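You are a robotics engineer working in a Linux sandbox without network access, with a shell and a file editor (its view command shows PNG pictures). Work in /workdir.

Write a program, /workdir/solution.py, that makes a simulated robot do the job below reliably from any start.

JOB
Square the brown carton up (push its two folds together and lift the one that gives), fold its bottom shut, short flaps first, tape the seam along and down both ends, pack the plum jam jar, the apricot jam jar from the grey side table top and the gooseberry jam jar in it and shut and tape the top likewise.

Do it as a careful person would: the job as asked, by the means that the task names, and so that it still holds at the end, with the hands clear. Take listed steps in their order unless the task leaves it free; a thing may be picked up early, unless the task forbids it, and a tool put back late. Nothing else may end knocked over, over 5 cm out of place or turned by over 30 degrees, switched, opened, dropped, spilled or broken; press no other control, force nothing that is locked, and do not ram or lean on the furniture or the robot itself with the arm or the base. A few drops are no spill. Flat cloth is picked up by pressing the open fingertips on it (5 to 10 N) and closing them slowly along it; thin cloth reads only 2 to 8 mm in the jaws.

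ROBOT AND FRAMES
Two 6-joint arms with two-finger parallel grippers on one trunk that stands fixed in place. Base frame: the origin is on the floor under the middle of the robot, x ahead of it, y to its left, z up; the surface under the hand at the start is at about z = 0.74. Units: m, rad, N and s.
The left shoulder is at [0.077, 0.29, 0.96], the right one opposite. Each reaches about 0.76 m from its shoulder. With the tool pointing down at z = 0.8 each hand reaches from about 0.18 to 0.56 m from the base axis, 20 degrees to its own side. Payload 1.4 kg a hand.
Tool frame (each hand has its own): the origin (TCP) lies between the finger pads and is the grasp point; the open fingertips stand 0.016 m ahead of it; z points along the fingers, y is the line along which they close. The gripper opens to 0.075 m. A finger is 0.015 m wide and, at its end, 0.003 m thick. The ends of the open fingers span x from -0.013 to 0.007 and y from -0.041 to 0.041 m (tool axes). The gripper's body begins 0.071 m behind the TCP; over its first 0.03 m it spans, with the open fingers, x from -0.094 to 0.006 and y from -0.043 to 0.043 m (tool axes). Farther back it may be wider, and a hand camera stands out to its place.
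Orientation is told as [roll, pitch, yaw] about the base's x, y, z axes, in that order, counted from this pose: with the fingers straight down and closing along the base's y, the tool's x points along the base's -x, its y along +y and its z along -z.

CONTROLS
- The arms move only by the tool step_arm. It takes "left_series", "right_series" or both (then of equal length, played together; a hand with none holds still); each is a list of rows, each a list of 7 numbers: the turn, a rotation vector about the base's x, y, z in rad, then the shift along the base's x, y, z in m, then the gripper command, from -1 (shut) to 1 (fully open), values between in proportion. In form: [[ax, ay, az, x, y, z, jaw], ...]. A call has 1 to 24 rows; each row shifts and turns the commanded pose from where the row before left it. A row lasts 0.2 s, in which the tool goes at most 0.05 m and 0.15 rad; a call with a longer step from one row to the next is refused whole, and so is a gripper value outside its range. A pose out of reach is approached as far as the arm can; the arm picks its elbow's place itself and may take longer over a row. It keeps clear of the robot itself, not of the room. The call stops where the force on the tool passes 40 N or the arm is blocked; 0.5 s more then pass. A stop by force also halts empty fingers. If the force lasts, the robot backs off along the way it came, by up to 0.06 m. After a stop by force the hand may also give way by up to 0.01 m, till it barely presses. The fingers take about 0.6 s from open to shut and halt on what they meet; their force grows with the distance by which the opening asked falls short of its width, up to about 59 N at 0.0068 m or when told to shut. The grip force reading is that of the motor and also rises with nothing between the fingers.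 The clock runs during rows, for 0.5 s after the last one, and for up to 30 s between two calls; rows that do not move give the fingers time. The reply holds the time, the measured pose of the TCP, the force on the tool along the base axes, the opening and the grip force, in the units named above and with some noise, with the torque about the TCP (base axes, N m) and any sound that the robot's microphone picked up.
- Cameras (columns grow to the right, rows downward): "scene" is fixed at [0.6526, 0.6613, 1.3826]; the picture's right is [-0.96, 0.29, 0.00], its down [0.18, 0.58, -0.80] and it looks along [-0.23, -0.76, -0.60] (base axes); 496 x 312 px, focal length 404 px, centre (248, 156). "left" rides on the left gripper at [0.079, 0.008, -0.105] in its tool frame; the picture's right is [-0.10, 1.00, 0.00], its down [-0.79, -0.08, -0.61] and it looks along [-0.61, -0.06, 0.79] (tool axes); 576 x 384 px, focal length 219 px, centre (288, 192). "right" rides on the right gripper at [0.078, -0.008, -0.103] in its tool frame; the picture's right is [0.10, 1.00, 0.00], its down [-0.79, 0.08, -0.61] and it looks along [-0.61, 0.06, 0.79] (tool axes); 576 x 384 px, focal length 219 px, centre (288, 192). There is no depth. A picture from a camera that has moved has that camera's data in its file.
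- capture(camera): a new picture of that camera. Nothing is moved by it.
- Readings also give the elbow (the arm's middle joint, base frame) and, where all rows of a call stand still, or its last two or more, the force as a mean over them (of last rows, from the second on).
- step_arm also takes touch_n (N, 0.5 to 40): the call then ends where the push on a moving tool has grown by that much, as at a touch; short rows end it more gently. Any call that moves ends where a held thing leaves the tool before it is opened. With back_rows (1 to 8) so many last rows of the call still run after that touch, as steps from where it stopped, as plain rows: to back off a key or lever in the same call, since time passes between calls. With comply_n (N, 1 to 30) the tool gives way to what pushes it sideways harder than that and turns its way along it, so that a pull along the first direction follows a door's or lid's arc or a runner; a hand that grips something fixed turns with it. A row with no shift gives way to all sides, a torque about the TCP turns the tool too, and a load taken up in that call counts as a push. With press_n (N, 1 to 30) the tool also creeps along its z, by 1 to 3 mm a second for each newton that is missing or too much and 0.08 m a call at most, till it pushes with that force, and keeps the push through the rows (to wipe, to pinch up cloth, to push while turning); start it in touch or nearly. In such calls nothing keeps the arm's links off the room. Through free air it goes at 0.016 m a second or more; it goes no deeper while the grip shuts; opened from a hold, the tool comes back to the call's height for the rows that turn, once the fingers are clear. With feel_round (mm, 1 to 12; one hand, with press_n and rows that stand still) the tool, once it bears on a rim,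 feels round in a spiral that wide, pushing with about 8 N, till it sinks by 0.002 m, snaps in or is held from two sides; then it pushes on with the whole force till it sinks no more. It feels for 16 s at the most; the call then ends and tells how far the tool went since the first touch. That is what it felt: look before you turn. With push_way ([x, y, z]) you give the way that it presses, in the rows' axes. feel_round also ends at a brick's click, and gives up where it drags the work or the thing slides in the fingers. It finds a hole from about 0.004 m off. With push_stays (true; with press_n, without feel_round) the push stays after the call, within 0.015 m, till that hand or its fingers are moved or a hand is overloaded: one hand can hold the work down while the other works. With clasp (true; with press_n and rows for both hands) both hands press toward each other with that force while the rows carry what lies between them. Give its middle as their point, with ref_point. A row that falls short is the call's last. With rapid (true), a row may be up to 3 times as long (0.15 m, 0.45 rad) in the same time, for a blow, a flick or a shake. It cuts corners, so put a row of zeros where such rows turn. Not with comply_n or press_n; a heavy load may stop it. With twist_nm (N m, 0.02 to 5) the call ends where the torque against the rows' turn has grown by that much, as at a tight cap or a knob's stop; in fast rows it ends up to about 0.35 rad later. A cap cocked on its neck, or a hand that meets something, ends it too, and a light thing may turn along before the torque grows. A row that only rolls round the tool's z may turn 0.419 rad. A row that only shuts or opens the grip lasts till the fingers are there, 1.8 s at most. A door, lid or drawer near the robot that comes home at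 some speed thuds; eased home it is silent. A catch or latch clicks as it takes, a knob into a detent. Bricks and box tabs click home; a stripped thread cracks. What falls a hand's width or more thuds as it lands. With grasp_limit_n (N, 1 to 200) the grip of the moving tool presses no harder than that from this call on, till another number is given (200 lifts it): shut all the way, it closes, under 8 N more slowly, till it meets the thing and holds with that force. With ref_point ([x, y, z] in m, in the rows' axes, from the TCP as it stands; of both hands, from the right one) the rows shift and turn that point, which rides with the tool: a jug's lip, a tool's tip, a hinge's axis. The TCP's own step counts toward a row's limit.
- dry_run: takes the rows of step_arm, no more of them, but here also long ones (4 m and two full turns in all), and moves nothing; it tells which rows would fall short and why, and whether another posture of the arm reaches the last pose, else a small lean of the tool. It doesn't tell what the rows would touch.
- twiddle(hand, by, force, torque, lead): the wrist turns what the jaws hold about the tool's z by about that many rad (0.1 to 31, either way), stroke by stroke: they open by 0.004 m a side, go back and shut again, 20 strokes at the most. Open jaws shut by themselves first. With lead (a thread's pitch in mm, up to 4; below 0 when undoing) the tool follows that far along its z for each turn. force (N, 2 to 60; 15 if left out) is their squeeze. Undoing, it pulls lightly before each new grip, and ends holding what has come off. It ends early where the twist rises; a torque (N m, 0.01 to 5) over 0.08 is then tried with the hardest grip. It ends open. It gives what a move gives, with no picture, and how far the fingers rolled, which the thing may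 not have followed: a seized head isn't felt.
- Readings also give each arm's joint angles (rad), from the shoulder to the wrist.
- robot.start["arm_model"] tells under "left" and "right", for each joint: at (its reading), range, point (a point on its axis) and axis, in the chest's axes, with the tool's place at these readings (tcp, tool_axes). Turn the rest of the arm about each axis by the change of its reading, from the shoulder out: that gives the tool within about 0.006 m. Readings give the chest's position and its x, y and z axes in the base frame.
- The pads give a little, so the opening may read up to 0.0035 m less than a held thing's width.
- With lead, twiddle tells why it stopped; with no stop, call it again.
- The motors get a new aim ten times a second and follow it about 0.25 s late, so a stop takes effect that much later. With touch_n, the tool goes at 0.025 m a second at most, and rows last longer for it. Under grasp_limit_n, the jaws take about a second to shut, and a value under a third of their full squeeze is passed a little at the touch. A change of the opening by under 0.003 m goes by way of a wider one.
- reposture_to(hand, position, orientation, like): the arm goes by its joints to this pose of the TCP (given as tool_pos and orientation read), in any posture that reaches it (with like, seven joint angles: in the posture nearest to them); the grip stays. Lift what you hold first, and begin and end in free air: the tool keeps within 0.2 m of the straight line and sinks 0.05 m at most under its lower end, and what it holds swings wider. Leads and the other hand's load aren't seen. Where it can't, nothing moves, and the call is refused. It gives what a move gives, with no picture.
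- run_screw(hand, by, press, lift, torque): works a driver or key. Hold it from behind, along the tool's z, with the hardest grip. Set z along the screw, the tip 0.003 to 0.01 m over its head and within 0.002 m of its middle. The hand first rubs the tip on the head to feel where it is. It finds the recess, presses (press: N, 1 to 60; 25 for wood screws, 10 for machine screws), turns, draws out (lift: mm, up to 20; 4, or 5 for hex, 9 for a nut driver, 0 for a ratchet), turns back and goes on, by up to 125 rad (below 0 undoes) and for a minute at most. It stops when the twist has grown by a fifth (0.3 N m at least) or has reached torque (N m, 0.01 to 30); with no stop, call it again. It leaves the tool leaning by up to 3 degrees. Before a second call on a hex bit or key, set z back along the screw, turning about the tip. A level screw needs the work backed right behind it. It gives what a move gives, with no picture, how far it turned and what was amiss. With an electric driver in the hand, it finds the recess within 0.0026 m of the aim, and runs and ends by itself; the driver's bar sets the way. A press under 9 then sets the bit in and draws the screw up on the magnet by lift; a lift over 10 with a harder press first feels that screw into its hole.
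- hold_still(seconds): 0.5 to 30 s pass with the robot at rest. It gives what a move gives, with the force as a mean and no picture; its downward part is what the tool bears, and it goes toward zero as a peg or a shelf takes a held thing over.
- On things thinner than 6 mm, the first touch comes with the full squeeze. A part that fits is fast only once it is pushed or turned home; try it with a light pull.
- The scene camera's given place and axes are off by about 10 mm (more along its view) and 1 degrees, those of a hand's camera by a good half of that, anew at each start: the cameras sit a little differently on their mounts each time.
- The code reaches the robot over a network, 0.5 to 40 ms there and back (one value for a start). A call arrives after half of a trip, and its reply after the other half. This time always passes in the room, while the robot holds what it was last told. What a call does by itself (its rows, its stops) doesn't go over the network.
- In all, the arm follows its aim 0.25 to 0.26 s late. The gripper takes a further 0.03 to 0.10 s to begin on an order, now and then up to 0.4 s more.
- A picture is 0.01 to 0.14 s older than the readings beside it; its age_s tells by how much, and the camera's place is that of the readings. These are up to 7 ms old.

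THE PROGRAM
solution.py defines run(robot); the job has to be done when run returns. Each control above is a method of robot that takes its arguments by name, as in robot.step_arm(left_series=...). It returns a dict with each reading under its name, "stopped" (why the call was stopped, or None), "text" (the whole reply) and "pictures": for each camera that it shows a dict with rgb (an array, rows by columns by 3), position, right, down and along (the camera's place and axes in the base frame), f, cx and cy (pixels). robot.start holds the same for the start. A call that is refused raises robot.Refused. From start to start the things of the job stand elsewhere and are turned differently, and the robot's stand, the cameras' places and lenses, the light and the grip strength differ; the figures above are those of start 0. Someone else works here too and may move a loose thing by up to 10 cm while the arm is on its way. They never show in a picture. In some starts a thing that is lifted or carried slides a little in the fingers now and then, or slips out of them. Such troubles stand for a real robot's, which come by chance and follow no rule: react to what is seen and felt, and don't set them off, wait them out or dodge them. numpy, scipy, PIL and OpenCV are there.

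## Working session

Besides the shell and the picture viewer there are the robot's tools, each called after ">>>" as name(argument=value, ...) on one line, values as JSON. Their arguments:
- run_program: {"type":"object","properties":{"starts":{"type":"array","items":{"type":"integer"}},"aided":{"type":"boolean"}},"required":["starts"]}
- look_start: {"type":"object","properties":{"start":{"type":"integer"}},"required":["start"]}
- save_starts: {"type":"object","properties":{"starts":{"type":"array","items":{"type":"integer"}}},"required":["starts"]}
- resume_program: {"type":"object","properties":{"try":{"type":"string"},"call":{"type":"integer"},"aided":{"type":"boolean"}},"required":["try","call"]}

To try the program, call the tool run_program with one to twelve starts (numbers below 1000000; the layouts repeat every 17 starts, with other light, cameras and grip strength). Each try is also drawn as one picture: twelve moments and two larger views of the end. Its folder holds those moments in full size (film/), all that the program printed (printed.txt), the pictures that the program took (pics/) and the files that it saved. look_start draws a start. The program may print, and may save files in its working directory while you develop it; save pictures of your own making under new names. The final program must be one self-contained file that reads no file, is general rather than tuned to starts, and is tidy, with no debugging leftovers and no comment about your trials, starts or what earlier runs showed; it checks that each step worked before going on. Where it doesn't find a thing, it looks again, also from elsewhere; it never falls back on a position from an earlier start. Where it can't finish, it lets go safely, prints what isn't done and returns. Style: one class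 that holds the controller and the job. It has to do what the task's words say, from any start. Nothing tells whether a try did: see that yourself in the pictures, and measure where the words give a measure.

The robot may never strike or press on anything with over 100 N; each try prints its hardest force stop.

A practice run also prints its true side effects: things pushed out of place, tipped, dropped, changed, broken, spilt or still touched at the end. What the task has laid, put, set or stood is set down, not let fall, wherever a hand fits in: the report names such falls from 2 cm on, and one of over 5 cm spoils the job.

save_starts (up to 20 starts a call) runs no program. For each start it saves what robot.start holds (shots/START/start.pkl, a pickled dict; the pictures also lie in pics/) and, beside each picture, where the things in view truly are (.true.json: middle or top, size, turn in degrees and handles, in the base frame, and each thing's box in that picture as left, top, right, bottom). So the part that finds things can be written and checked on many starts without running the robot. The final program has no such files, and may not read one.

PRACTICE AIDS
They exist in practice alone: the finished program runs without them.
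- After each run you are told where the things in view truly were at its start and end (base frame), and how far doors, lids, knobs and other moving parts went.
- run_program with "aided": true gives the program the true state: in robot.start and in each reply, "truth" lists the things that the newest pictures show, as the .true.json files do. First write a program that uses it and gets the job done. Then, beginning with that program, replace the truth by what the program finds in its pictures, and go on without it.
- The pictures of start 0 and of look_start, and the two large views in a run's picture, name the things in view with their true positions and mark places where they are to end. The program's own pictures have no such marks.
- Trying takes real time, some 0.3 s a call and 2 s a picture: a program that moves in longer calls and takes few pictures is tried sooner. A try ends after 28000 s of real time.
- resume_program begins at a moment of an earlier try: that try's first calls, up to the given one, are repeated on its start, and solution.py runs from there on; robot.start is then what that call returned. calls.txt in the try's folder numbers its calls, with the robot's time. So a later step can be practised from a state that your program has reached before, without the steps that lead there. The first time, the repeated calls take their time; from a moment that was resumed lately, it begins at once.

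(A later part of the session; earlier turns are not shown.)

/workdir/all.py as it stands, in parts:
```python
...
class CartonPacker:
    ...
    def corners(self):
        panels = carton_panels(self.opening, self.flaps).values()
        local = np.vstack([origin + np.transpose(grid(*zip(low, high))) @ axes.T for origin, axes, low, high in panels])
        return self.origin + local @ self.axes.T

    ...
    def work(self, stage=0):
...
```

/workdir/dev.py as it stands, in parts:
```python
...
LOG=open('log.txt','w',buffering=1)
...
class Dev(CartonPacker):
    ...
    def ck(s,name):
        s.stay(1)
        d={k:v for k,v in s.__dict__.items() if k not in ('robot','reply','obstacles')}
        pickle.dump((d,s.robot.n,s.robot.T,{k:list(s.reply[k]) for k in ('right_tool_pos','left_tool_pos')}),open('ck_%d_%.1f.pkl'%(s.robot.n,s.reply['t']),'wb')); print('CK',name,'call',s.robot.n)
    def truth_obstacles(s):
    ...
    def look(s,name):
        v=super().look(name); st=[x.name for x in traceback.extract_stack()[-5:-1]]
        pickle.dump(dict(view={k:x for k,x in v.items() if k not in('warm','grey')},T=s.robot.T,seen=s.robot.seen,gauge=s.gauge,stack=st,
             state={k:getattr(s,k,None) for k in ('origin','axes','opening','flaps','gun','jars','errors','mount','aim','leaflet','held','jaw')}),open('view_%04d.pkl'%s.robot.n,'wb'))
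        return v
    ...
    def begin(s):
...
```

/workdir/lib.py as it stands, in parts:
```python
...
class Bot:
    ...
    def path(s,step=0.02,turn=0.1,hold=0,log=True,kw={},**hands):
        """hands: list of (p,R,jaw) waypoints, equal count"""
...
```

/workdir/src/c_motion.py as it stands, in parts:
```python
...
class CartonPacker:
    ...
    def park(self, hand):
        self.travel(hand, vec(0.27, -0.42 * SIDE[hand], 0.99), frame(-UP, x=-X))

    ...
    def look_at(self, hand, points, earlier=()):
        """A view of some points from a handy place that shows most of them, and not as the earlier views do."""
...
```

```bash
cd /workdir; cat dev.py off.py t8.py vw.py
```

```text
import traceback,glob,pickle,os,sys,time,json
open('/workdir/all.py','w').write(''.join(open(_f).read() for _f in sorted(glob.glob('/workdir/src/*.py'))))
exec(compile(open('/workdir/all.py').read(),'/workdir/all.py','exec'))
LOG=open('log.txt','w',buffering=1)
np.set_printoptions(precision=4,suppress=True,linewidth=170)
def f(v,d=0): return '('+','.join('%.*f'%(d,x+0.) for x in np.round(v,d))+')'
class Spy:
    def __init__(s,robot): s._r=robot; s.start=robot.start; s.Refused=robot.Refused; s.n=0; s.T={}; s.seen=[]; s.note(robot.start)
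    def note(s,r):
        if r.get('truth'): s.seen=[t['name'].replace('brown carton ','') for t in r['truth']]; s.T.update(zip(s.seen,r['truth']))
    def __getattr__(s,k):
        def call(**kw):
            r=getattr(s._r,k)(**kw); s.n+=1; s.note(r)
            for l in r['text'].split('\n'):
                if 'out of reach' in l or 'sound' in l or 'heard' in l: print('   [%d] %s'%(s.n,l[:200]))
            if r.get('stopped'): print('   [%d] STOP %s'%(s.n,r['stopped'][:160]))
            return r
        return call
class Dev(CartonPacker):
    def __init__(s,robot,run=None,call=None):
        spy=Spy(robot); t=robot.start['t']
        if t>0:
            for fn in sorted(glob.glob('/workdir/runs/*/ck_*_%.1f.pkl'%t if run is None else '/workdir/runs/%s*/ck_%d_*.pkl'%(run,call)),reverse=True):
                d,n,T,rp=pickle.load(open(fn,'rb'))
                if np.abs(np.array(rp['right_tool_pos']+rp['left_tool_pos'])-(list(robot.start['right_tool_pos'])+list(robot.start['left_tool_pos']))).max()<(0.0015 if run is None else 0.02): break
            else: raise RuntimeError('no checkpoint')
            s.jars={}; s.heard=set(); s.lens={h:dict(name=h,f=219.,centre=vec(288,192)) for h in HANDS}; s.__dict__.update(d); s.robot=spy; spy.n=n; spy.T={**T,**spy.T}; s.reply=robot.start; s.obstacles={}; s.rebuild()
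        else: super().__init__(spy)
    def send(s,goals):
        try: super().send(goals)
        except Unfinished:
            for h in goals: print('      gaps',h,{n:int(g*1000) for n,g in s.gaps(h,s.joints(h),other=s.joints(OTHER[h])).items() if g<0.05},f(s.joints(h),2))
            raise
    def choose(s,what,hand,p,R,cost,width=0.0,enough=0.02,**o):
        sc,i=s.best(hand,p,R,cost,width,enough,**o)
        if i is None:
            q=s.posture(hand,p,np.broadcast_to(R,p.shape+(3,))); m=joint_margin(q); ok=np.nonzero(m.min(1)>0.03)[0]
            print('  no choice',hand,'feasible per column',(m>0.03).sum(0),'all',len(ok),'of',len(m))
            if len(ok):
                ok=ok[::len(ok)//300+1]; g=s.gaps(hand,q[ok],width=width,**o); k=np.minimum.reduce(list(g.values())).min(1).argmax()
                print('   best room',{n:f(x[k]*1000) for n,x in g.items() if x[k].min()<0.005})
            else:
                k=m.min(1).argmax(); print('   best',f(m[k],2),f(q[k,m[k].argmin()],2))
            raise Unfinished(what+' is out of reach')
        return i
    def route(s,hand,goal,width,ignore=()):
        r=super().route(hand,goal,width,ignore)
        if r is None:
            for q in (s.aim[hand],goal): print('   no route',hand,f(true_pose(hand,q,s.errors[hand])[0],3),f(q,2),{n:int(g*1000) for n,g in s.gaps(hand,q,width,ignore).items() if g<0.04})
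        return r
    def rebuild(s): s.truth_obstacles()
    def ck(s,name):
        s.stay(1)
        d={k:v for k,v in s.__dict__.items() if k not in ('robot','reply','obstacles')}
        pickle.dump((d,s.robot.n,s.robot.T,{k:list(s.reply[k]) for k in ('right_tool_pos','left_tool_pos')}),open('ck_%d_%.1f.pkl'%(s.robot.n,s.reply['t']),'wb')); print('CK',name,'call',s.robot.n)
    def truth_obstacles(s):
        T=s.robot.T
        for n,t in T.items():
            if 'jar' in n and (n in s.robot.seen or n.split()[0] not in s.jars): s.note_jar(n.split()[0],s.cal(t['centre'])-0.031*UP)
        for n,p in s.jars.items(): s.note_jar(n,p)
        if not any(s.held.values()):
            if 'red tape gun' in s.robot.seen or ('red tape gun' in T and getattr(s,'gun',None) is None): s.note_gun(*s.truth_gun())
            elif getattr(s,'gun',None) is not None: s.note_gun(*s.gun)
        if 'carton leaflet' in T:
            t=T['carton leaflet']; M=s.gauge[0]@turn(UP*np.radians(t['yaw'])); p=s.cal(vec(*t['centre'][:2],.74)); s.note_leaflet(p-0.0965*M[:,1],M)
    def look(s,name):
        v=super().look(name); st=[x.name for x in traceback.extract_stack()[-5:-1]]
        pickle.dump(dict(view={k:x for k,x in v.items() if k not in('warm','grey')},T=s.robot.T,seen=s.robot.seen,gauge=s.gauge,stack=st,
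             state={k:getattr(s,k,None) for k in ('origin','axes','opening','flaps','gun','jars','errors','mount','aim','leaflet','held','jaw')}),open('view_%04d.pkl'%s.robot.n,'wb'))
        return v
    def refind_gun(s):
        s.look_at('right',s.gun[0]+GUN_BALLS[:,:3]@s.gun[1].T); s.note_gun(*s.truth_gun()); s.gunstate()
    def refind_flat(s):
        s.look_at('right',s.flat_outline()); o,a=s.truth_flat(); o,a=s.cal(o),s.gauge[0]@a; print('     flat',f((o-s.origin)*1000),f(rotvec(a@s.axes.T)*57.3,1)); s.origin,s.axes=o,a
    def refind_carton(s,hands=HANDS):
        V=[]
        for h in hands: V.append(s.look_at(h,s.corners()[::5],V))
        s.truth_carton()
    def truth_flat(s):
        t=s.robot.T['inside']; u=heading(np.radians(t['yaw']+180)); v=np.cross(u,UP)
        return vec(*t['top'][:2],.74)+0.042*v,np.column_stack([u,v,UP])
    def loc(s,p): return (p-s.origin)@s.axes
    def show(s,*hands,pt=None):
        o='[%d]'%s.robot.n; pt0=pt
        for h in hands:
            pt=s.working_point(h) if pt0 is None else pt0
            p,R=s.pose(h); a,Ra=s.aimed(h)
            o+=' |%s tip%s e%s r%.0f F%s w%.1f'%(h[0],f(s.loc(p+R@pt)*1000,1),f((p+R@pt-a-Ra@pt)@s.axes*1000,1),np.linalg.norm(rotvec(R@Ra.T))*57.3,f(s.exerted(h,pt)@s.axes,1),s.width(h)*1000)
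        print(o)
    def state(s):
        T=s.robot.T; o=' '.join('%s%s:%d'%(n[0],n.split()[1][0],T[n]['now']) for n in sorted(s.robot.seen) if 'now' in T[n] and abs(T[n]['now'])>1.5 and not n.startswith(('back wall','right wall')))
        t=T.get('brown carton',{}); print('    ',o,'| F',f((s.loc(s.cal(t.get('centre',(0,0,0))))-(0,0,0.002))*1000),t.get('yaw'),t.get('tilt'),'' if 'brown carton' in s.robot.seen else 'old')
    def begin(s):
        s.truth_obstacles(); s.origin,s.axes=s.truth_flat(); t0=time.time(); views=[]
        s.obstacles['air']=lambda P:P[...,2]-0.8
        s.park('left')
        for h in ('right','left'):
            views+=s.survey(h,8); s.park(h)
        del s.obstacles['air']; t1=time.time(); o,a=s.truth_flat()
        n=s.calibrate(views); print('calib',f(n),'time %.0f %.0f'%(t1-t0,time.time()-t1),'shift',f((s.origin-o)*1000,1),f(rotvec(s.axes@a.T)*1000))
        for h in HANDS: print(h,f(s.errors[h]*1000))
        s.gauge=(s.axes@a.T,s.origin-s.axes@a.T@o)
    gauge=(np.eye(3),np.zeros(3))
    def cal(s,p): return s.gauge[0]@np.array(p,float)+s.gauge[1]
    def refind_jar(s,name,hand):
        old=s.jars[name]; s.look(hand); t=s.robot.T[name+' jam jar']; s.note_jar(name,s.cal(t['centre'])-0.031*UP); print('     jar',name,f((s.jars[name]-old)*1000),t.get('tilt'),t['name'] in s.robot.seen); return np.linalg.norm(s.jars[name]-old)
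    def truth_carton(s):
        """Carton pose, opening and flaps from the newest true state."""
        T=s.robot.T; names=[n for n in s.robot.seen if n.endswith(('flap','wall')) or n=='brown carton']
        key=lambda n:'front' if n=='brown carton' else n.split()[0] if n.endswith('wall') else tuple(n.split()[:2])
        for n in names:
            if n.endswith('flap'): s.flaps[key(n)]=np.radians(T[n]['now'])
            if n.endswith('wall'): s.opening=np.radians(180-T[n]['now'] if 'back' in n else T[n]['now'])
        P=carton_panels(s.opening,s.flaps); a=[];b=[]
        for n in names:
            o,A,lo,hi=P[key(n)]; a.append(o+A@(lo+hi)/2); b.append(s.cal(T[n]['centre']))
        a,b=np.array(a),np.array(b); U,S,V=np.linalg.svd((b-b.mean(0)).T@(a-a.mean(0))); M=U@np.diag([1,1,-np.linalg.det(U@V)])@V
        o=b.mean(0)-M@a.mean(0); print('     truth',len(a),'res %.1f'%(np.abs(a@M.T+o-b).max()*1000),'moved',f((o-s.origin)*1000),f(rotvec(M@s.axes.T)*57.3,1),'open %.1f'%np.degrees(s.opening),' '.join('%s%s:%d'%(k[0][0],k[1][0],np.degrees(x)) for k,x in s.flaps.items() if abs(x)>0.03))
        s.origin,s.axes=o,M
    def spy(s,cam='scene'):
        keep=s.origin,s.axes,s.opening,dict(s.flaps); s.look(cam); s.truth_carton(); print('        middle',f(s.middle()*1000),'y',f(s.axes[:,1],2)); s.origin,s.axes,s.opening,s.flaps=keep
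    def truth_gun(s):
        t=s.robot.T['red tape gun']; g=getattr(s,'gauge',(np.eye(3),0)); return g[0]@vec(*t['centre'])+g[1],g[0]@turn(UP*np.radians(t['yaw']))
    def gunstate(s):
        t=s.robot.T['red tape gun']; print('     gun',f(np.array(t['centre'])*1000),t['yaw'],t['tilt'],t.get('handles'),'' if 'red tape gun' in s.robot.seen else 'old')
    def give(s,h):
        return (solve_arm(h,*s.sent[h])-s.joints(h))
    def peek(s,h,target,want,dist=(0.16,0.26)):
        P,R,q=s.viewpoints(h,target,dist,count=30000,steep=-0.1)
        d=unit(P+R@s.mount[h][0]-target); i=(d@unit(want)).argmax(); print('peek from',f(d[i],2))
        s.travel(h,P[i],R[i]); return s.look(h)
class Taper:
    def __init__(t,s,*a): t.s=s; t.top,t.way=a or s.seam(); t.B=np.column_stack([t.way,np.cross(UP,t.way),UP]); t.a=1.68
    def rep(t,tag):
        s=t.s; p,R=s.pose('right'); q=p+R@s.held['right']['point']-t.top; F=s.exerted('right'); pl,Rl=s.pose('left'); X=R@s.held['right']['axes'][:,0]@t.B
        print('[%d]'%s.robot.n,tag,'roller',f(q@t.B*1000,1),'a %.0f'%np.degrees(np.arctan2(-X[2],-X[0])),'F',f(F@t.B,1),'left',f((pl+Rl@TIP-t.top)@t.B*1000),f(s.exerted('left')@t.B,1))
    def to(t,x,z,F=None,step=0.005,a=None,rest=0):
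        s=t.s; t.a=t.a if a is None else np.radians(a)
        s.go(right=[s.gun_pose(t.top+x*t.way+z*UP,t.way,t.a)],step=step,swing=0.05,pushes=None if F is None else {'right':F[0]*t.way+F[1]*UP},rest=rest); t.rep('%d %d'%(x*1000,z*1000))
from dev import *
class Mock:
    """Ideal kinematic robot."""
    class Refused(Exception): pass
    def __init__(s,start):
        s.start=start; s.r={k:v for k,v in start.items() if k not in ('truth',)}; s.r.update(text='',stopped=None); s.log=[]
        s.P={h:(np.array(start[h+'_tool_pos'],float),Rotation.from_euler('xyz',start[h+'_orientation']).as_matrix()@np.diag([-1.,1,-1])) for h in HANDS}
    def step_arm(s,**k):
        s.r=dict(s.r)
        for h in HANDS:
            rows=k.get(h+'_series',[])
            for row in rows:
                p,R=s.P[h]; s.P[h]=(p+row[3:6],turn(np.array(row[:3]))@R); s.r[h+'_width']=(row[6]+1)*0.0375
            if rows: n=len(rows)
            s.r[h+'_tool_pos']=s.P[h][0]; s.r[h+'_orientation']=Rotation.from_matrix(s.P[h][1]@np.diag([-1.,1,-1])).as_euler('xyz')
        s.r['t']+=0.2*n+0.5
        return s.r
    def hold_still(s,seconds): s.r['t']+=seconds; return s.r
def load(run,call):
    fn=glob.glob('/workdir/runs/%s*/ck_%d_*.pkl'%(run,call))[0]
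    d,n,T,rp=pickle.load(open(fn,'rb'))
    s=Dev.__new__(Dev); s.jars={}; s.heard=set(); s.lens={h:dict(name=h,f=219.,centre=vec(288,192)) for h in HANDS}; s.__dict__.update(d); st={'t':float(fn.split('_')[-1][:-4]),'text':''}
    for h in HANDS:
        p,R=s.sent[h]; st[h+'_tool_pos']=p; st[h+'_orientation']=Rotation.from_matrix(R@np.diag([-1.,1,-1])).as_euler('xyz'); st[h+'_width']=(s.jaw[h]+1)*0.0375
    s.robot=Spy(Mock(st)); s.robot.T=T; s.robot.n=n; s.reply=st; s.obstacles={}; s.rebuild()
    stub(s)
    return s
def stub(s):
    s.command=lambda h,q,push:chain(h,q)[:2]; s.refind_gun=s.refind_flat=s.refind_carton=lambda *a:None; s.refind_jar=lambda *a:0; s.width=lambda h:0.05 if s.jaw[h]==-1 and sys._getframe(1).f_code.co_name=='take_jar' else s.reply[h+'_width']; s.spy=lambda *a:None; s.look=lambda *a:None; s.truth_carton=lambda:None; s.state=lambda:None; s.show=lambda *a,**k:None; s.ck=lambda n:None; s.settle=lambda *a,**k:None; s.gunstate=lambda:None; s.peek=lambda *a:None; Taper.rep=lambda *a:None
def truth(n):
    T={}
    for c in ('left','right','scene'):
        for t in json.load(open(f'/workdir/shots/{n}/pics/000_{c}.true.json'))['things']: T[t['name'].replace('brown carton ','')]=t
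    if n==2: T['carton leaflet']={'centre':[0.683,0.099,0.873],'yaw':-85}
    return T
def layout(n):
    st=pickle.load(open(f'/workdir/shots/{n}/start.pkl','rb')); st.pop('truth',None)
    s=Dev(Mock(st)); s.robot.T=truth(n); s.robot.seen=list(s.robot.T); s.truth_obstacles(); s.robot.seen=[]; s.origin,s.axes=s.truth_flat(); stub(s); return s
def teleport(s):
    def travel(hand,p,R,jaw=None,ignore=()):
        q=s.posture(hand,p,R)
        if joint_margin(q)<0: raise Unfinished('travel goal out of reach '+sys._getframe(1).f_code.co_name)
        s.play({hand:[q]},None if jaw is None else {hand:jaw})
    s.travel=travel
    def send(goals):
        r=dict(s.reply)
        for h in HANDS:
            s.sent[h]=p,R=goals[h][-1]; r[h+'_tool_pos']=p; r[h+'_orientation']=Rotation.from_matrix(R@np.diag([-1.,1,-1])).as_euler('xyz'); r[h+'_width']=(s.jaw[h]+1)*0.0375
        s.reply=r
    s.send=send; s.command=lambda h,q,push:chain(h,q)[:2]; s.robot.hold_still=lambda **k:None
def stand(s,spot,yaw,end='bottom'):
    y=UP*(1 if end=='top' else -1); x=heading(yaw); s.axes=np.column_stack([x,y,-np.cross(x,y)]); s.opening=np.radians(88); s.origin=np.zeros(3); s.origin=vec(*spot[:2],TABLE+DEEP/2+(0.002 if end=='top' else FLAP))-s.middle()
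    s.flaps={(w,'bottom'):np.pi/2 for w in WALLS} if end=='top' else {}
def hold_gun(s,sense=1):
    grip,A=GUN_GRIP,GUN_IN_TOOL; s.obstacles.pop('gun',None)
    s.held['right']={'weight':4.0,'middle':A@(vec(0.03,-0.005,0)-grip),'point':A@(ROLLER-grip),'balls':np.column_stack([(GUN_BALLS[:,:3]-grip)@A.T,GUN_BALLS[:,3]]),'grip':grip,'axes':A}
import os; os.environ['OMP_NUM_THREADS']=os.environ['OPENBLAS_NUM_THREADS']='1'
from off import *
import io,contextlib,traceback
from multiprocessing import Pool
def w(n):
    s=layout(n); b=io.StringIO(); t=time.time(); s.ck=lambda k:print('CK',k)
    with contextlib.redirect_stdout(b):
        try: s.park('left'); s.park('right'); s.work(); r='done'
        except Exception as e: r='FAIL '+repr(e)+' '+' '.join(x.name for x in traceback.extract_tb(sys.exc_info()[2])[1:])
    open('/tmp/mock%d.txt'%n,'w').write(b.getvalue()); L=b.getvalue().split('\n')
    return '== %d %s cpu %.0f robot %.0f\n'%(n,r,time.time()-t,s.reply['t'])+('\n'.join('   '+l[:220] for l in L if l.startswith(('move','drag','carry','tip left','  no','   no','   best'))) if V else '')
V='-v' in sys.argv
if __name__=='__main__':
  with Pool(2) as P:
    for r in P.imap(w,[int(a) for a in sys.argv[1:] if a!='-v'] or range(17)): print(r.rstrip(),flush=True)
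import sys,pickle,glob,cv2,numpy as np
run=glob.glob('/workdir/runs/%s*'%sys.argv[1])[0]; out=[]
for c in sys.argv[2:]:
    d=pickle.load(open('%s/view_%04d.pkl'%(run,int(c)),'rb')); fn='/tmp/%s_%s.png'%(c,d['view']['name']); cv2.imwrite(fn,d['view']['rgb'][...,::-1]); out.append(fn)
print(' '.join(out))
```

```bash
cd /workdir; python3 - <<'E'
s=open('dev.py').read()
s=s.replace("def f(v,d=0)","""import builtins
QUIET=[False]
def print(*a,file=None,**k):
    builtins.print(*a,file=file or (LOG if QUIET[0] else sys.stdout),**k)
def say(*a):
    builtins.print(*a); builtins.print(*a,file=LOG)
def f(v,d=0)""",1)
s=s.replace("""        for h in hands: V.append(s.look_at(h,s.corners()[::5],V))
""","""        for h in hands: V.append(s.look_at(h,s.corners()[::5],V))
        s.look('scene')
""")
s=s.replace("""        s.park('left')
        for h in ('right','left'):""","""        s.park('left'); s.park('right'); s.look('scene')
        for h in ('right','left'):""")
s=s.replace("print('CK',name,'call',s.robot.n)","print('CK',name,'call',s.robot.n); s.cks=getattr(s,'cks',[])+['%s:%d'%(name,s.robot.n)]")
open('dev.py','w').write(s)
E
cat > solution.py <<'E'
import sys; sys.path.insert(0,'/workdir')
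from dev import *
def run(robot):
    QUIET[0]=True
    s=Dev(robot)
    try:
        s.begin(); s.truth_obstacles(); s.ck('calibrated'); s.work()
    except Exception as e:
        say('FAIL',repr(e),' '.join(x.name for x in traceback.extract_tb(sys.exc_info()[2])[1:]),'call',s.robot.n)
        for c in ('scene','left','right'): s.look(c)
    say(' '.join(s.cks))
E
python3 -c "import dev"
```

```text
(no output)
```

>>> run_program(starts=[0,3,4,6,2,10], aided=true)

```text
start 0: the program ran to its end; ended at 321 s after 173 calls; force stops 0; side effects: none; picture: runs/072_start0/film.png
truly, at the start (base frame, m): brown carton middle [0.425, -0.12, 0.742], turned -135.0 degrees; plum jam jar middle [0.693, 0.174, 0.771], turned -81.0 degrees; brown carton inside top [0.395, -0.09, 0.813], turned -135.0 degrees; apricot jam jar middle [0.568, 0.063, 0.771], turned 64.0 degrees; gooseberry jam jar middle [0.657, -0.061, 0.771], turned 150.0 degrees; brown carton back bottom flap middle [0.267, -0.159, 0.751], turned to 0.0 degrees (shut 90.0, open 0.0); brown carton back wall middle [0.326, -0.218, 0.751], turned to 178.0 degrees (shut 90.0, open 0.0); brown carton front bottom flap middle [0.366, -0.06, 0.742], turned to 0.0 degrees (shut 90.0, open 0.0); brown carton left bottom flap middle [0.39, -0.042, 0.748], turned to 0.0 degrees (shut 90.0, open 0.0); brown carton left wall middle [0.446, -0.099, 0.748], turned to 2.0 degrees (shut 90.0, open 0.0); brown carton back top flap middle [0.385, -0.278, 0.751], turned to 0.0 degrees (shut 90.0, open 0.0); brown carton front top flap middle [0.484, -0.179, 0.742], turned to 0.0 degrees (shut 90.0, open 0.0); brown carton left top flap middle [0.503, -0.155, 0.748], turned to 0.0 degrees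 (shut 90.0, open 0.0); red tape gun middle [0.247, -0.416, 0.769], turned -40.0 degrees; carton leaflet middle [0.632, -0.392, 0.873], turned -135.0 degrees
truly, at the end (base frame, m): brown carton middle [0.46, -0.125, 0.742], turned -135.0 degrees; plum jam jar middle [0.693, 0.174, 0.771], turned -81.0 degrees; apricot jam jar middle [0.578, 0.089, 0.771], turned 67.0 degrees; gooseberry jam jar middle [0.665, 0.001, 0.771], turned 154.0 degrees; brown carton back bottom flap middle [0.404, -0.063, 0.885], turned to 0.0 degrees (shut 90.0, open 0.0); red tape gun middle [0.214, -0.455, 0.769], turned 27.0 degrees; brown carton right bottom flap middle [0.333, -0.139, 0.814], turned to -0.0 degrees (shut 90.0, open 0.0); brown carton back wall middle [0.463, -0.122, 0.885], turned to 88.5 degrees (shut 90.0, open 0.0); brown carton left bottom flap middle [0.477, 0.005, 0.814], turned to 0.3 degrees (shut 90.0, open 0.0); brown carton right top flap middle [0.446, -0.252, 0.814], turned to -0.0 degrees (shut 90.0, open 0.0); brown carton right wall middle [0.389, -0.195, 0.814], turned to 91.5 degrees (shut 90.0, open 0.0); brown carton front bottom flap middle [0.401, -0.065, 0.742], turned to -0.0 degrees (shut 90.0, open 0.0); brown carton left wall middle [0.534, -0.052, 0.814], turned to 91.5 degrees (shut 90.0, open 0.0); brown carton back top flap middle [0.522, -0.181, 0.885], turned to 0.0 degrees (shut 90.0, open 0.0); carton leaflet middle [0.632, -0.392, 0.873], turned -135.0 degrees; brown carton left top flap middle [0.59, -0.108, 0.814], turned to 0.0 degrees (shut 90.0, open 0.0)
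truly, parts that move: brown carton back bottom flap turns from 90 (shut) to 0 (open) degrees: 0 at the start, 0 to 0 on the way, 0 at the end; brown carton back wall turns from 90 (shut) to 0 (open) degrees: 178 at the start, 45 to 178 on the way, 88.5 at the end; brown carton front bottom flap turns from 90 (shut) to 0 (open) degrees: 0 at the start, -0.1 to 0 on the way, -0 at the end; brown carton left bottom flap turns from 90 (shut) to 0 (open) degrees: 0 at the start, 0 to 0.5 on the way, 0.3 at the end; brown carton left wall turns from 90 (shut) to 0 (open) degrees: 2 at the start, 2 to 135 on the way, 91.5 at the end; brown carton back top flap turns from 90 (shut) to 0 (open) degrees: 0 at the start, 0 to 0 on the way, 0 at the end; brown carton front top flap turns from 90 (shut) to 0 (open) degrees: 0 at the start, 0 to 0 on the way, 0 at the end; brown carton left top flap turns from 90 (shut) to 0 (open) degrees: 0 at the start, 0 to 0 on the way, 0 at the end
FAIL Unfinished('the left arm finds no free way') work stand_at_station carry_carton travel call 168
calibrated:60 placed:115 opened:159 squared:160

start 3: the program ran to its end; ended at 367 s after 207 calls; force stops 0; side effects: none; picture: runs/072_start3/film.png
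truly, at the start (base frame, m): brown carton middle [0.428, -0.301, 0.742], turned -135.0 degrees; plum jam jar middle [0.672, -0.165, 0.771], turned -136.0 degrees; brown carton inside top [0.398, -0.271, 0.813], turned -135.0 degrees; apricot jam jar middle [0.735, -0.262, 0.771], turned -2.0 degrees; gooseberry jam jar middle [0.721, -0.091, 0.771], turned 157.0 degrees; brown carton back bottom flap middle [0.27, -0.34, 0.751], turned to 0.0 degrees (shut 90.0, open 0.0); brown carton back wall middle [0.329, -0.399, 0.751], turned to 178.0 degrees (shut 90.0, open 0.0); brown carton right bottom flap middle [0.251, -0.364, 0.744], turned to -0.0 degrees (shut 90.0, open 0.0); brown carton front bottom flap middle [0.369, -0.241, 0.742], turned to 0.0 degrees (shut 90.0, open 0.0); brown carton back top flap middle [0.388, -0.459, 0.751], turned to 0.0 degrees (shut 90.0, open 0.0); brown carton left bottom flap middle [0.393, -0.223, 0.748], turned to 0.0 degrees (shut 90.0, open 0.0); brown carton left wall middle [0.449, -0.279, 0.748], turned to 2.0 degrees (shut 90.0, open 0.0); brown carton front top flap middle [0.487, -0.36, 0.742], turned to 0.0 degrees (shut 90.0, open 0.0); brown carton left top flap middle [0.506, -0.336, 0.748], turned to 0.0 degrees (shut 90.0, open 0.0); red tape gun middle [0.237, -0.617, 0.769], turned -39.0 degrees; carton leaflet middle [0.597, -0.568, 0.873], turned -135.0 degrees
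truly, at the end (base frame, m): plum jam jar middle [0.744, -0.177, 0.771], turned -139.0 degrees; brown carton inside top [0.485, -0.211, 0.813], turned -136.0 degrees; apricot jam jar middle [0.643, -0.035, 0.771], turned 19.0 degrees; gooseberry jam jar middle [0.721, -0.091, 0.771], turned 157.0 degrees; brown carton left bottom flap middle [0.48, -0.163, 0.748], turned to -0.6 degrees (shut 90.0, open 0.0); brown carton back wall middle [0.412, -0.338, 0.751], turned to 178.0 degrees (shut 90.0, open 0.0); brown carton back bottom flap middle [0.355, -0.278, 0.75], turned to 0.0 degrees (shut 90.0, open 0.0); brown carton front bottom flap middle [0.456, -0.181, 0.742], turned to 1.1 degrees (shut 90.0, open 0.0); brown carton left wall middle [0.536, -0.221, 0.748], turned to 2.0 degrees (shut 90.0, open 0.0); brown carton back top flap middle [0.47, -0.399, 0.751], turned to -0.3 degrees (shut 90.0, open 0.0); brown carton left top flap middle [0.591, -0.279, 0.748], turned to -0.3 degrees (shut 90.0, open 0.0); brown carton front top flap middle [0.572, -0.303, 0.742], turned to 0.7 degrees (shut 90.0, open 0.0); carton leaflet middle [0.597, -0.568, 0.873], turned -135.0 degrees
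truly, parts that move: brown carton back bottom flap turns from 90 (shut) to 0 (open) degrees: 0 at the start, 0 to 0.1 on the way, 0 at the end; brown carton back wall turns from 90 (shut) to 0 (open) degrees: 178 at the start, 166.8 to 178 on the way, 178 at the end; brown carton right bottom flap turns from 90 (shut) to 0 (open) degrees: -0 at the start, -0 to 0.4 on the way, 0.4 at the end; brown carton front bottom flap turns from 90 (shut) to 0 (open) degrees: 0 at the start, -0.1 to 1.1 on the way, 1.1 at the end; brown carton back top flap turns from 90 (shut) to 0 (open) degrees: 0 at the start, -0.3 to 0 on the way, -0.3 at the end; brown carton left bottom flap turns from 90 (shut) to 0 (open) degrees: 0 at the start, -0.6 to 0.5 on the way, -0.6 at the end; brown carton left wall turns from 90 (shut) to 0 (open) degrees: 2 at the start, 2 to 13.2 on the way, 2 at the end; brown carton front top flap turns from 90 (shut) to 0 (open) degrees: 0 at the start, 0 to 0.7 on the way, 0.7 at the end
FAIL Unfinished('the carton could not be squared up') work square_up call 202
calibrated:58 placed:113 opened:155 opened:202

start 4: the program ran to its end; ended at 830 s after 457 calls; force stops 1, the hardest at 40 N; side effects: none; picture: runs/072_start4/film.png
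truly, at the start (base frame, m): brown carton middle [0.37, -0.051, 0.742], turned -132.0 degrees; plum jam jar middle [0.696, 0.104, 0.771], turned -53.0 degrees; brown carton inside top [0.339, -0.023, 0.813], turned -132.0 degrees; apricot jam jar middle [0.555, -0.027, 0.771], turned -89.0 degrees; gooseberry jam jar middle [0.508, 0.049, 0.771], turned -93.0 degrees; brown carton left bottom flap middle [0.331, 0.025, 0.748], turned to 0.0 degrees (shut 90.0, open 0.0); brown carton back wall middle [0.276, -0.155, 0.751], turned to 178.0 degrees (shut 90.0, open 0.0); brown carton back top flap middle [0.338, -0.211, 0.751], turned to 0.0 degrees (shut 90.0, open 0.0); brown carton front bottom flap middle [0.308, 0.005, 0.742], turned to 0.0 degrees (shut 90.0, open 0.0); brown carton back bottom flap middle [0.214, -0.098, 0.751], turned to 0.0 degrees (shut 90.0, open 0.0); brown carton left wall middle [0.39, -0.029, 0.748], turned to 2.0 degrees (shut 90.0, open 0.0); brown carton front top flap middle [0.432, -0.107, 0.742], turned to 0.0 degrees (shut 90.0, open 0.0); brown carton left top flap middle [0.449, -0.082, 0.748], turned to 0.0 degrees (shut 90.0, open 0.0); carton leaflet middle [0.54, -0.363, 0.873], turned -136.0 degrees; red tape gun middle [0.198, -0.443, 0.769], turned -40.0 degrees
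truly, at the end (base frame, m): brown carton middle [0.366, -0.116, 0.79], turned 134.0 degrees; apricot jam jar middle [0.59, 0.154, 0.771], turned -89.0 degrees; gooseberry jam jar middle [0.521, 0.226, 0.771], turned -73.0 degrees; red tape gun middle [0.192, -0.513, 0.769], turned 3.0 degrees; dish cloth middle [0.593, 0.565, 0.915], its own corners [[0.554, 0.571, 0.901], [0.554, 0.497, 0.903], [0.695, 0.521, 0.901], [0.562, 0.691, 0.901]], 39% lying open; carton leaflet middle [0.54, -0.363, 0.873], turned -136.0 degrees; brown carton front top flap middle [0.366, -0.116, 0.874], turned to 1.4 degrees (shut 90.0, open 0.0); brown carton back top flap middle [0.464, -0.012, 0.874], turned to 0.2 degrees (shut 90.0, open 0.0); brown carton right top flap middle [0.344, 0.008, 0.87], turned to 1.1 degrees (shut 90.0, open 0.0); brown carton left top flap middle [0.486, -0.137, 0.87], turned to 0.0 degrees (shut 90.0, open 0.0); brown carton back wall middle [0.464, -0.012, 0.79], turned to 92.8 degrees (shut 90.0, open 0.0); brown carton left wall middle [0.486, -0.137, 0.79], turned to 87.2 degrees (shut 90.0, open 0.0); kettle switch middle [0.722, 0.669, 0.938], turned to 0.0 degrees (shut 0.0, open 14.0); end cupboard door middle [0.405, 0.478, 0.509], turned to 0.0 degrees (shut 0.0, open 108.0)
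truly, parts that move: brown carton left bottom flap turns from 90 (shut) to 0 (open) degrees: 0 at the start, 0 to 153.5 on the way, 90.1 at the end; brown carton back wall turns from 90 (shut) to 0 (open) degrees: 178 at the start, 46.5 to 178 on the way, 92.8 at the end; brown carton back top flap turns from 90 (shut) to 0 (open) degrees: 0 at the start, -1.9 to 5.5 on the way, 0.2 at the end; brown carton front bottom flap turns from 90 (shut) to 0 (open) degrees: 0 at the start, -1.4 to 90.5 on the way, 90.3 at the end; brown carton back bottom flap turns from 90 (shut) to 0 (open) degrees: 0 at the start, -10.4 to 90.3 on the way, 90 at the end; brown carton left wall turns from 90 (shut) to 0 (open) degrees: 2 at the start, 2 to 133.5 on the way, 87.2 at the end; brown carton front top flap turns from 90 (shut) to 0 (open) degrees: 0 at the start, -1.2 to 6.7 on the way, 1.4 at the end; brown carton left top flap turns from 90 (shut) to 0 (open) degrees: 0 at the start, 0 to 0 on the way, 0 at the end
FAIL Unfinished('a move was cut short: stopped in row 9 (left hand): the force on the tool passed its limit at 40 N (the readings are from after the stop); the commanded pose is now the measured one') work <genexpr> attempt <lambda> pack_jar move_jar take_jar travel play send send call 452
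calibrated:60 placed:112 opened:156 squared:157 standing:184 short:219 overfolded:266 long:317 half:337 edge:345 down:353 taped:373 flipped:412

start 6: the program ran to its end; ended at 201 s after 120 calls; force stops 1, the hardest at 41 N; side effects: none; picture: runs/072_start6/film.png
truly, at the start (base frame, m): brown carton middle [0.257, -0.168, 0.742], turned -133.0 degrees; plum jam jar middle [0.366, -0.002, 0.771], turned -140.0 degrees; brown carton inside top [0.226, -0.139, 0.813], turned -133.0 degrees; apricot jam jar middle [0.605, -0.09, 0.771], turned -138.0 degrees; gooseberry jam jar middle [0.486, -0.129, 0.771], turned 179.0 degrees; brown carton left bottom flap middle [0.219, -0.091, 0.748], turned to 0.0 degrees (shut 90.0, open 0.0); brown carton back top flap middle [0.223, -0.327, 0.751], turned to 0.0 degrees (shut 90.0, open 0.0); brown carton front top flap middle [0.319, -0.225, 0.742], turned to 0.0 degrees (shut 90.0, open 0.0); brown carton left top flap middle [0.336, -0.2, 0.748], turned to 0.0 degrees (shut 90.0, open 0.0); brown carton front bottom flap middle [0.196, -0.111, 0.742], turned to 0.0 degrees (shut 90.0, open 0.0); brown carton left wall middle [0.278, -0.146, 0.748], turned to 2.0 degrees (shut 90.0, open 0.0); brown carton back wall middle [0.162, -0.27, 0.751], turned to 178.0 degrees (shut 90.0, open 0.0); carton leaflet middle [0.445, -0.421, 0.873], turned -133.0 degrees; brown carton back bottom flap middle [0.101, -0.213, 0.751], turned to 0.0 degrees (shut 90.0, open 0.0); red tape gun middle [0.116, -0.524, 0.769], turned -40.0 degrees; light switch rocker middle [0.519, -0.589, 1.193], turned to 7.0 degrees (shut -7.0, open 7.0)
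truly, at the end (base frame, m): brown carton middle [0.257, -0.168, 0.742], turned -133.0 degrees; plum jam jar middle [0.479, 0.181, 0.771], turned -118.0 degrees; brown carton inside top [0.226, -0.139, 0.813], turned -133.0 degrees; apricot jam jar middle [0.667, 0.028, 0.771], turned -128.0 degrees; gooseberry jam jar middle [0.593, 0.092, 0.771], turned -174.0 degrees; carton leaflet middle [0.45, -0.43, 0.873], turned -131.0 degrees; brown carton back top flap middle [0.223, -0.327, 0.751], turned to 0.0 degrees (shut 90.0, open 0.0); red tape gun middle [0.113, -0.532, 0.769], turned -15.0 degrees; brown carton back wall middle [0.162, -0.27, 0.751], turned to 178.0 degrees (shut 90.0, open 0.0); brown carton front top flap middle [0.319, -0.225, 0.742], turned to 0.0 degrees (shut 90.0, open 0.0); brown carton left top flap middle [0.336, -0.2, 0.748], turned to 0.0 degrees (shut 90.0, open 0.0); brown carton back bottom flap middle [0.101, -0.213, 0.751], turned to 0.0 degrees (shut 90.0, open 0.0); brown carton left wall middle [0.278, -0.146, 0.748], turned to 2.0 degrees (shut 90.0, open 0.0); light switch rocker middle [0.519, -0.589, 1.193], turned to 7.0 degrees (shut -7.0, open 7.0); brown carton left bottom flap middle [0.219, -0.091, 0.748], turned to 0.0 degrees (shut 90.0, open 0.0); brown carton front bottom flap middle [0.196, -0.111, 0.742], turned to 0.0 degrees (shut 90.0, open 0.0)
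truly, parts that move: brown carton left bottom flap turns from 90 (shut) to 0 (open) degrees: 0 at the start, 0 to 0 on the way, 0 at the end; brown carton back top flap turns from 90 (shut) to 0 (open) degrees: 0 at the start, 0 to 0 on the way, 0 at the end; brown carton front top flap turns from 90 (shut) to 0 (open) degrees: 0 at the start, 0 to 0 on the way, 0 at the end; brown carton left top flap turns from 90 (shut) to 0 (open) degrees: 0 at the start, 0 to 0 on the way, 0 at the end; brown carton front bottom flap turns from 90 (shut) to 0 (open) degrees: 0 at the start, 0 to 0 on the way, 0 at the end; brown carton left wall turns from 90 (shut) to 0 (open) degrees: 2 at the start, 2 to 2 on the way, 2 at the end; brown carton back wall turns from 90 (shut) to 0 (open) degrees: 178 at the start, 178 to 178 on the way, 178 at the end; brown carton back bottom flap turns from 90 (shut) to 0 (open) degrees: 0 at the start, 0 to 0 on the way, 0 at the end
FAIL Unfinished('a move was cut short: stopped in row 4 (left hand): the force on the tool passed its limit at 41 N (the readings are from after the stop); the commanded pose is now the measured one') work place_flat drag park travel play send send call 115
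calibrated:57

start 2: the program ran to its end; ended at 246 s after 140 calls; force stops 0; side effects: none; picture: runs/072_start2/film.png
truly, at the start (base frame, m): plum jam jar middle [0.383, 0.275, 0.771], turned 109.0 degrees; brown carton inside top [0.395, 0.121, 0.813], turned -103.0 degrees; apricot jam jar middle [0.593, 0.385, 0.771], turned 123.0 degrees; gooseberry jam jar middle [0.34, 0.402, 0.771], turned 23.0 degrees; brown carton back bottom flap middle [0.323, -0.006, 0.751], turned to 0.0 degrees (shut 90.0, open 0.0); brown carton right bottom flap middle [0.32, -0.036, 0.744], turned to -0.0 degrees (shut 90.0, open 0.0); brown carton back wall middle [0.404, -0.025, 0.751], turned to 178.0 degrees (shut 90.0, open 0.0); brown carton right wall middle [0.398, -0.055, 0.744], turned to 2.0 degrees (shut 90.0, open 0.0); brown carton front bottom flap middle [0.355, 0.13, 0.742], turned to 0.0 degrees (shut 90.0, open 0.0); brown carton left bottom flap middle [0.365, 0.158, 0.748], turned to 0.0 degrees (shut 90.0, open 0.0); brown carton back top flap middle [0.486, -0.044, 0.751], turned to 0.0 degrees (shut 90.0, open 0.0); brown carton right top flap middle [0.475, -0.073, 0.744], turned to -0.0 degrees (shut 90.0, open 0.0); brown carton left wall middle [0.443, 0.14, 0.748], turned to 2.0 degrees (shut 90.0, open 0.0); brown carton front top flap middle [0.518, 0.092, 0.742], turned to 0.0 degrees (shut 90.0, open 0.0); brown carton left top flap middle [0.521, 0.122, 0.748], turned to 0.0 degrees (shut 90.0, open 0.0); red tape gun middle [0.439, -0.239, 0.769], turned 8.0 degrees
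truly, at the end (base frame, m): brown carton middle [0.427, 0.114, 0.742], turned -99.0 degrees; plum jam jar middle [0.434, 0.345, 0.771], turned 120.0 degrees; brown carton inside top [0.386, 0.121, 0.813], turned -99.0 degrees; gooseberry jam jar middle [0.34, 0.402, 0.771], turned 23.0 degrees; brown carton left wall middle [0.432, 0.144, 0.748], turned to 2.0 degrees (shut 90.0, open 0.0); brown carton left bottom flap middle [0.354, 0.157, 0.748], turned to 0.0 degrees (shut 90.0, open 0.0); brown carton left top flap middle [0.511, 0.131, 0.748], turned to 0.0 degrees (shut 90.0, open 0.0); brown carton front bottom flap middle [0.345, 0.128, 0.742], turned to 0.0 degrees (shut 90.0, open 0.0); brown carton front top flap middle [0.51, 0.1, 0.742], turned to 0.0 degrees (shut 90.0, open 0.0); brown carton back wall middle [0.404, -0.024, 0.751], turned to 178.0 degrees (shut 90.0, open 0.0); brown carton back bottom flap middle [0.322, -0.01, 0.751], turned to 0.0 degrees (shut 90.0, open 0.0); brown carton back top flap middle [0.487, -0.038, 0.751], turned to 0.0 degrees (shut 90.0, open 0.0); brown carton right wall middle [0.399, -0.054, 0.744], turned to 2.0 degrees (shut 90.0, open 0.0); brown carton right bottom flap middle [0.321, -0.041, 0.744], turned to -0.0 degrees (shut 90.0, open 0.0); brown carton right top flap middle [0.478, -0.067, 0.744], turned to -0.0 degrees (shut 90.0, open 0.0); carton leaflet middle [0.681, 0.099, 0.873], turned -85.0 degrees
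truly, parts that move: brown carton back bottom flap turns from 90 (shut) to 0 (open) degrees: 0 at the start, 0 to 0 on the way, 0 at the end; brown carton right bottom flap turns from 90 (shut) to 0 (open) degrees: -0 at the start, -0 to -0 on the way, -0 at the end; brown carton back wall turns from 90 (shut) to 0 (open) degrees: 178 at the start, 178 to 178 on the way, 178 at the end; brown carton right wall turns from 90 (shut) to 0 (open) degrees: 2 at the start, 2 to 2 on the way, 2 at the end; brown carton front bottom flap turns from 90 (shut) to 0 (open) degrees: 0 at the start, 0 to 0 on the way, 0 at the end; brown carton left bottom flap turns from 90 (shut) to 0 (open) degrees: 0 at the start, 0 to 0 on the way, 0 at the end; brown carton back top flap turns from 90 (shut) to 0 (open) degrees: 0 at the start, 0 to 0 on the way, 0 at the end; brown carton right top flap turns from 90 (shut) to 0 (open) degrees: -0 at the start, -0 to -0 on the way, -0 at the end
FAIL Unfinished('the flat carton could not be dragged into reach') work place_flat call 135
calibrated:60

start 10: the program ran to its end; ended at 359 s after 206 calls; force stops 0; side effects: none; picture: runs/072_start10/film.png
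truly, at the start (base frame, m): brown carton middle [0.428, -0.301, 0.742], turned -135.0 degrees; plum jam jar middle [0.648, -0.273, 0.771], turned 22.0 degrees; brown carton inside top [0.398, -0.271, 0.813], turned -135.0 degrees; apricot jam jar middle [0.618, -0.1, 0.771], turned 148.0 degrees; gooseberry jam jar middle [0.745, -0.19, 0.771], turned -95.0 degrees; brown carton back bottom flap middle [0.27, -0.34, 0.751], turned to 0.0 degrees (shut 90.0, open 0.0); brown carton back wall middle [0.329, -0.399, 0.751], turned to 178.0 degrees (shut 90.0, open 0.0); brown carton right bottom flap middle [0.251, -0.364, 0.744], turned to -0.0 degrees (shut 90.0, open 0.0); brown carton front bottom flap middle [0.369, -0.241, 0.742], turned to 0.0 degrees (shut 90.0, open 0.0); brown carton back top flap middle [0.388, -0.459, 0.751], turned to 0.0 degrees (shut 90.0, open 0.0); brown carton left bottom flap middle [0.393, -0.223, 0.748], turned to 0.0 degrees (shut 90.0, open 0.0); brown carton left wall middle [0.449, -0.279, 0.748], turned to 2.0 degrees (shut 90.0, open 0.0); brown carton front top flap middle [0.487, -0.36, 0.742], turned to 0.0 degrees (shut 90.0, open 0.0); brown carton left top flap middle [0.506, -0.336, 0.748], turned to 0.0 degrees (shut 90.0, open 0.0); red tape gun middle [0.237, -0.617, 0.769], turned -39.0 degrees; carton leaflet middle [0.597, -0.568, 0.873], turned -135.0 degrees
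truly, at the end (base frame, m): brown carton middle [0.475, -0.268, 0.742], turned -135.0 degrees; plum jam jar middle [0.603, -0.001, 0.771], turned 48.0 degrees; brown carton inside top [0.445, -0.239, 0.814], turned -135.0 degrees; apricot jam jar middle [0.69, -0.09, 0.771], turned 147.0 degrees; gooseberry jam jar middle [0.745, -0.19, 0.771], turned -95.0 degrees; brown carton back wall middle [0.377, -0.368, 0.751], turned to 178.0 degrees (shut 90.0, open 0.0); brown carton back bottom flap middle [0.317, -0.309, 0.751], turned to 0.0 degrees (shut 90.0, open 0.0); brown carton back top flap middle [0.436, -0.427, 0.751], turned to -0.2 degrees (shut 90.0, open 0.0); brown carton left bottom flap middle [0.439, -0.191, 0.748], turned to 0.2 degrees (shut 90.0, open 0.0); brown carton front bottom flap middle [0.415, -0.209, 0.742], turned to -0.1 degrees (shut 90.0, open 0.0); brown carton left wall middle [0.496, -0.247, 0.748], turned to 2.0 degrees (shut 90.0, open 0.0); brown carton front top flap middle [0.535, -0.327, 0.742], turned to 0.5 degrees (shut 90.0, open 0.0); brown carton left top flap middle [0.553, -0.303, 0.748], turned to -0.1 degrees (shut 90.0, open 0.0); red tape gun middle [0.208, -0.644, 0.769], turned 3.0 degrees; carton leaflet middle [0.597, -0.568, 0.873], turned -135.0 degrees
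truly, parts that move: brown carton back bottom flap turns from 90 (shut) to 0 (open) degrees: 0 at the start, 0 to 0 on the way, 0 at the end; brown carton back wall turns from 90 (shut) to 0 (open) degrees: 178 at the start, 168.7 to 178 on the way, 178 at the end; brown carton right bottom flap turns from 90 (shut) to 0 (open) degrees: -0 at the start, -0 to 0.3 on the way, 0.3 at the end; brown carton front bottom flap turns from 90 (shut) to 0 (open) degrees: 0 at the start, -0.1 to 1 on the way, -0.1 at the end; brown carton back top flap turns from 90 (shut) to 0 (open) degrees: 0 at the start, -0.2 to 0 on the way, -0.2 at the end; brown carton left bottom flap turns from 90 (shut) to 0 (open) degrees: 0 at the start, -0.7 to 0.5 on the way, 0.2 at the end; brown carton left wall turns from 90 (shut) to 0 (open) degrees: 2 at the start, 2 to 11.3 on the way, 2 at the end; brown carton front top flap turns from 90 (shut) to 0 (open) degrees: 0 at the start, 0 to 0.5 on the way, 0.5 at the end
FAIL Unfinished('the carton could not be squared up') work square_up call 201
calibrated:58 placed:111 opened:157 opened:201
```

```bash
cd /workdir; echo == 0; tail -n 14 runs/072_start0/log.txt | cut -c1-230; echo == 3; sed -n '/CK placed/,$p' runs/072_start3/log.txt | cut -c1-200 | head -40
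```

```text
== 0
[143] |l tip(-19.1,-109.7,2.5) e(0.9,2.4,0.5) r0 F(0.2,-0.9,-5.2) w0.0
     truth 12 res 1.1 moved (9,-2,0) (0.0,0.0,0.7) open 55.5 
        middle (431,-143,801) y (0.71,-0.70,0.00)
[146] |r tip(-14.0,12.4,92.3) e(3.6,2.4,0.1) r1 F(0.5,-0.4,-0.3) w60.1
[146] |l tip(-19.1,-109.7,2.5) e(0.9,2.4,0.5) r0 F(0.2,-0.9,-5.2) w0.0
     truth 10 res 0.9 moved (9,-2,0) (0.1,0.1,1.0) open 91.5 
CK opened call 159
CK squared call 160
     truth 11 res 0.9 moved (0,0,0) (-0.1,-0.1,0.0) open 91.5 
carry left 0.92 back (0.150,1.517,0.400,0.450,0.015)
   no route left (0.265,0.033,1.021) (0.77,-0.41,2.26,0.47,1.50,1.56) {}
   no route left (0.392,0.001,0.886) (0.43,0.66,2.39,-1.21,0.33,-1.68) {'carton': 19}
FAIL Unfinished('the left arm finds no free way') work stand_at_station carry_carton travel call 168
calibrated:60 placed:115 opened:159 squared:160
== 3
CK placed call 113
pin -1.1102230246251565e-16 0.55
hook 0.19999999999999984 0.7 0.01
feel right 0.4
feel left -1.1
[125] |l tip(-20.0,-125.7,7.2) e(0.0,-0.1,0.4) r0 F(0.0,-0.2,0.0) w0.0
[127] |l tip(-19.5,-114.4,6.3) e(0.4,-0.8,-0.6) r0 F(-0.1,0.2,0.1) w0.0
     truth 10 res 1.0 moved (0,0,0) (0.0,0.0,0.0) open 2.0 
        middle (408,-322,746) y (0.71,-0.70,0.00)
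[130] |l tip(-19.1,-112.0,5.8) e(0.9,0.1,3.0) r0 F(-0.1,0.1,0.0) w0.0
[131] |l tip(-20.6,-112.9,3.4) e(-0.6,-0.8,0.6) r1 F(0.2,1.1,-6.9) w0.0
     truth 10 res 1.2 moved (2,-3,0) (0.0,0.0,-0.3) open 2.0 
        middle (410,-324,746) y (0.71,-0.70,0.00)
sunk 0.0037372132757821745
[135] |r tip(-235.3,13.9,4.2) e(1.7,3.9,-0.9) r1 F(2.1,-0.5,0.7) w60.0
[135] |l tip(-19.2,-112.7,3.0) e(0.8,-0.6,0.2) r1 F(0.0,1.0,-6.7) w0.0
[136] |r tip(-229.1,15.1,45.2) e(0.4,5.1,-3.0) r1 F(2.2,-0.7,0.9) w60.0
[136] |l tip(-18.6,-112.3,3.6) e(1.4,-0.2,0.7) r0 F(-0.1,1.1,-7.0) w0.0
     truth 10 res 0.9 moved (6,3,22) (-7.5,-7.8,2.0) open 9.0 
        middle (414,-318,777) y (0.73,-0.66,0.19)
[139] |r tip(-160.3,10.3,109.0) e(5.2,0.3,0.4) r1 F(-0.2,-0.1,0.1) w60.0
[139] |l tip(-16.3,-114.3,0.2) e(3.7,-2.2,-2.6) r1 F(-0.3,0.6,-6.2) w0.0
     truth 10 res 1.0 moved (30,21,0) (-0.2,-0.1,0.8) open 2.0 
        middle (439,-302,746) y (0.73,-0.69,0.00)
[142] |r tip(-15.5,11.0,90.8) e(3.1,1.0,-2.8) r0 F(-0.1,0.0,-0.3) w60.0
[142] |l tip(-16.3,-114.3,0.1) e(3.7,-2.2,-2.7) r1 F(-0.3,0.6,-6.2) w0.0
     truth 9 res 0.8 moved (30,20,0) (-0.2,-0.1,0.9) open 2.0 
CK opened call 155
pin 0.0 0.55
hook -1.1102230246251565e-16 0.7 0.01
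feel right 1.0
feel left -0.6
[171] |l tip(-20.1,-125.1,5.2) e(-0.1,0.5,-2.2) r0 F(0.1,-0.3,0.5) w0.0
[174] |l tip(-19.3,-113.2,7.4) e(0.7,0.5,0.1) r0 F(0.1,-0.4,0.3) w0.0
     truth 10 res 1.1 moved (1,-1,0) (0.2,0.1,-0.3) open 2.0 
        middle (440,-303,746) y (0.72,-0.69,0.00)
[177] |l tip(-20.2,-110.4,6.5) e(-0.2,1.7,3.2) r1 F(-0.2,0.2,-0.5) w0.0
[178] |l tip(-19.4,-112.0,3.6) e(0.6,0.2,0.3) r0 F(0.0,0.6,-7.0) w0.0
     truth 10 res 0.9 moved (2,-3,0) (0.2,0.0,-0.5) open 2.0 
        middle (441,-305,746) y (0.72,-0.69,0.00)
```

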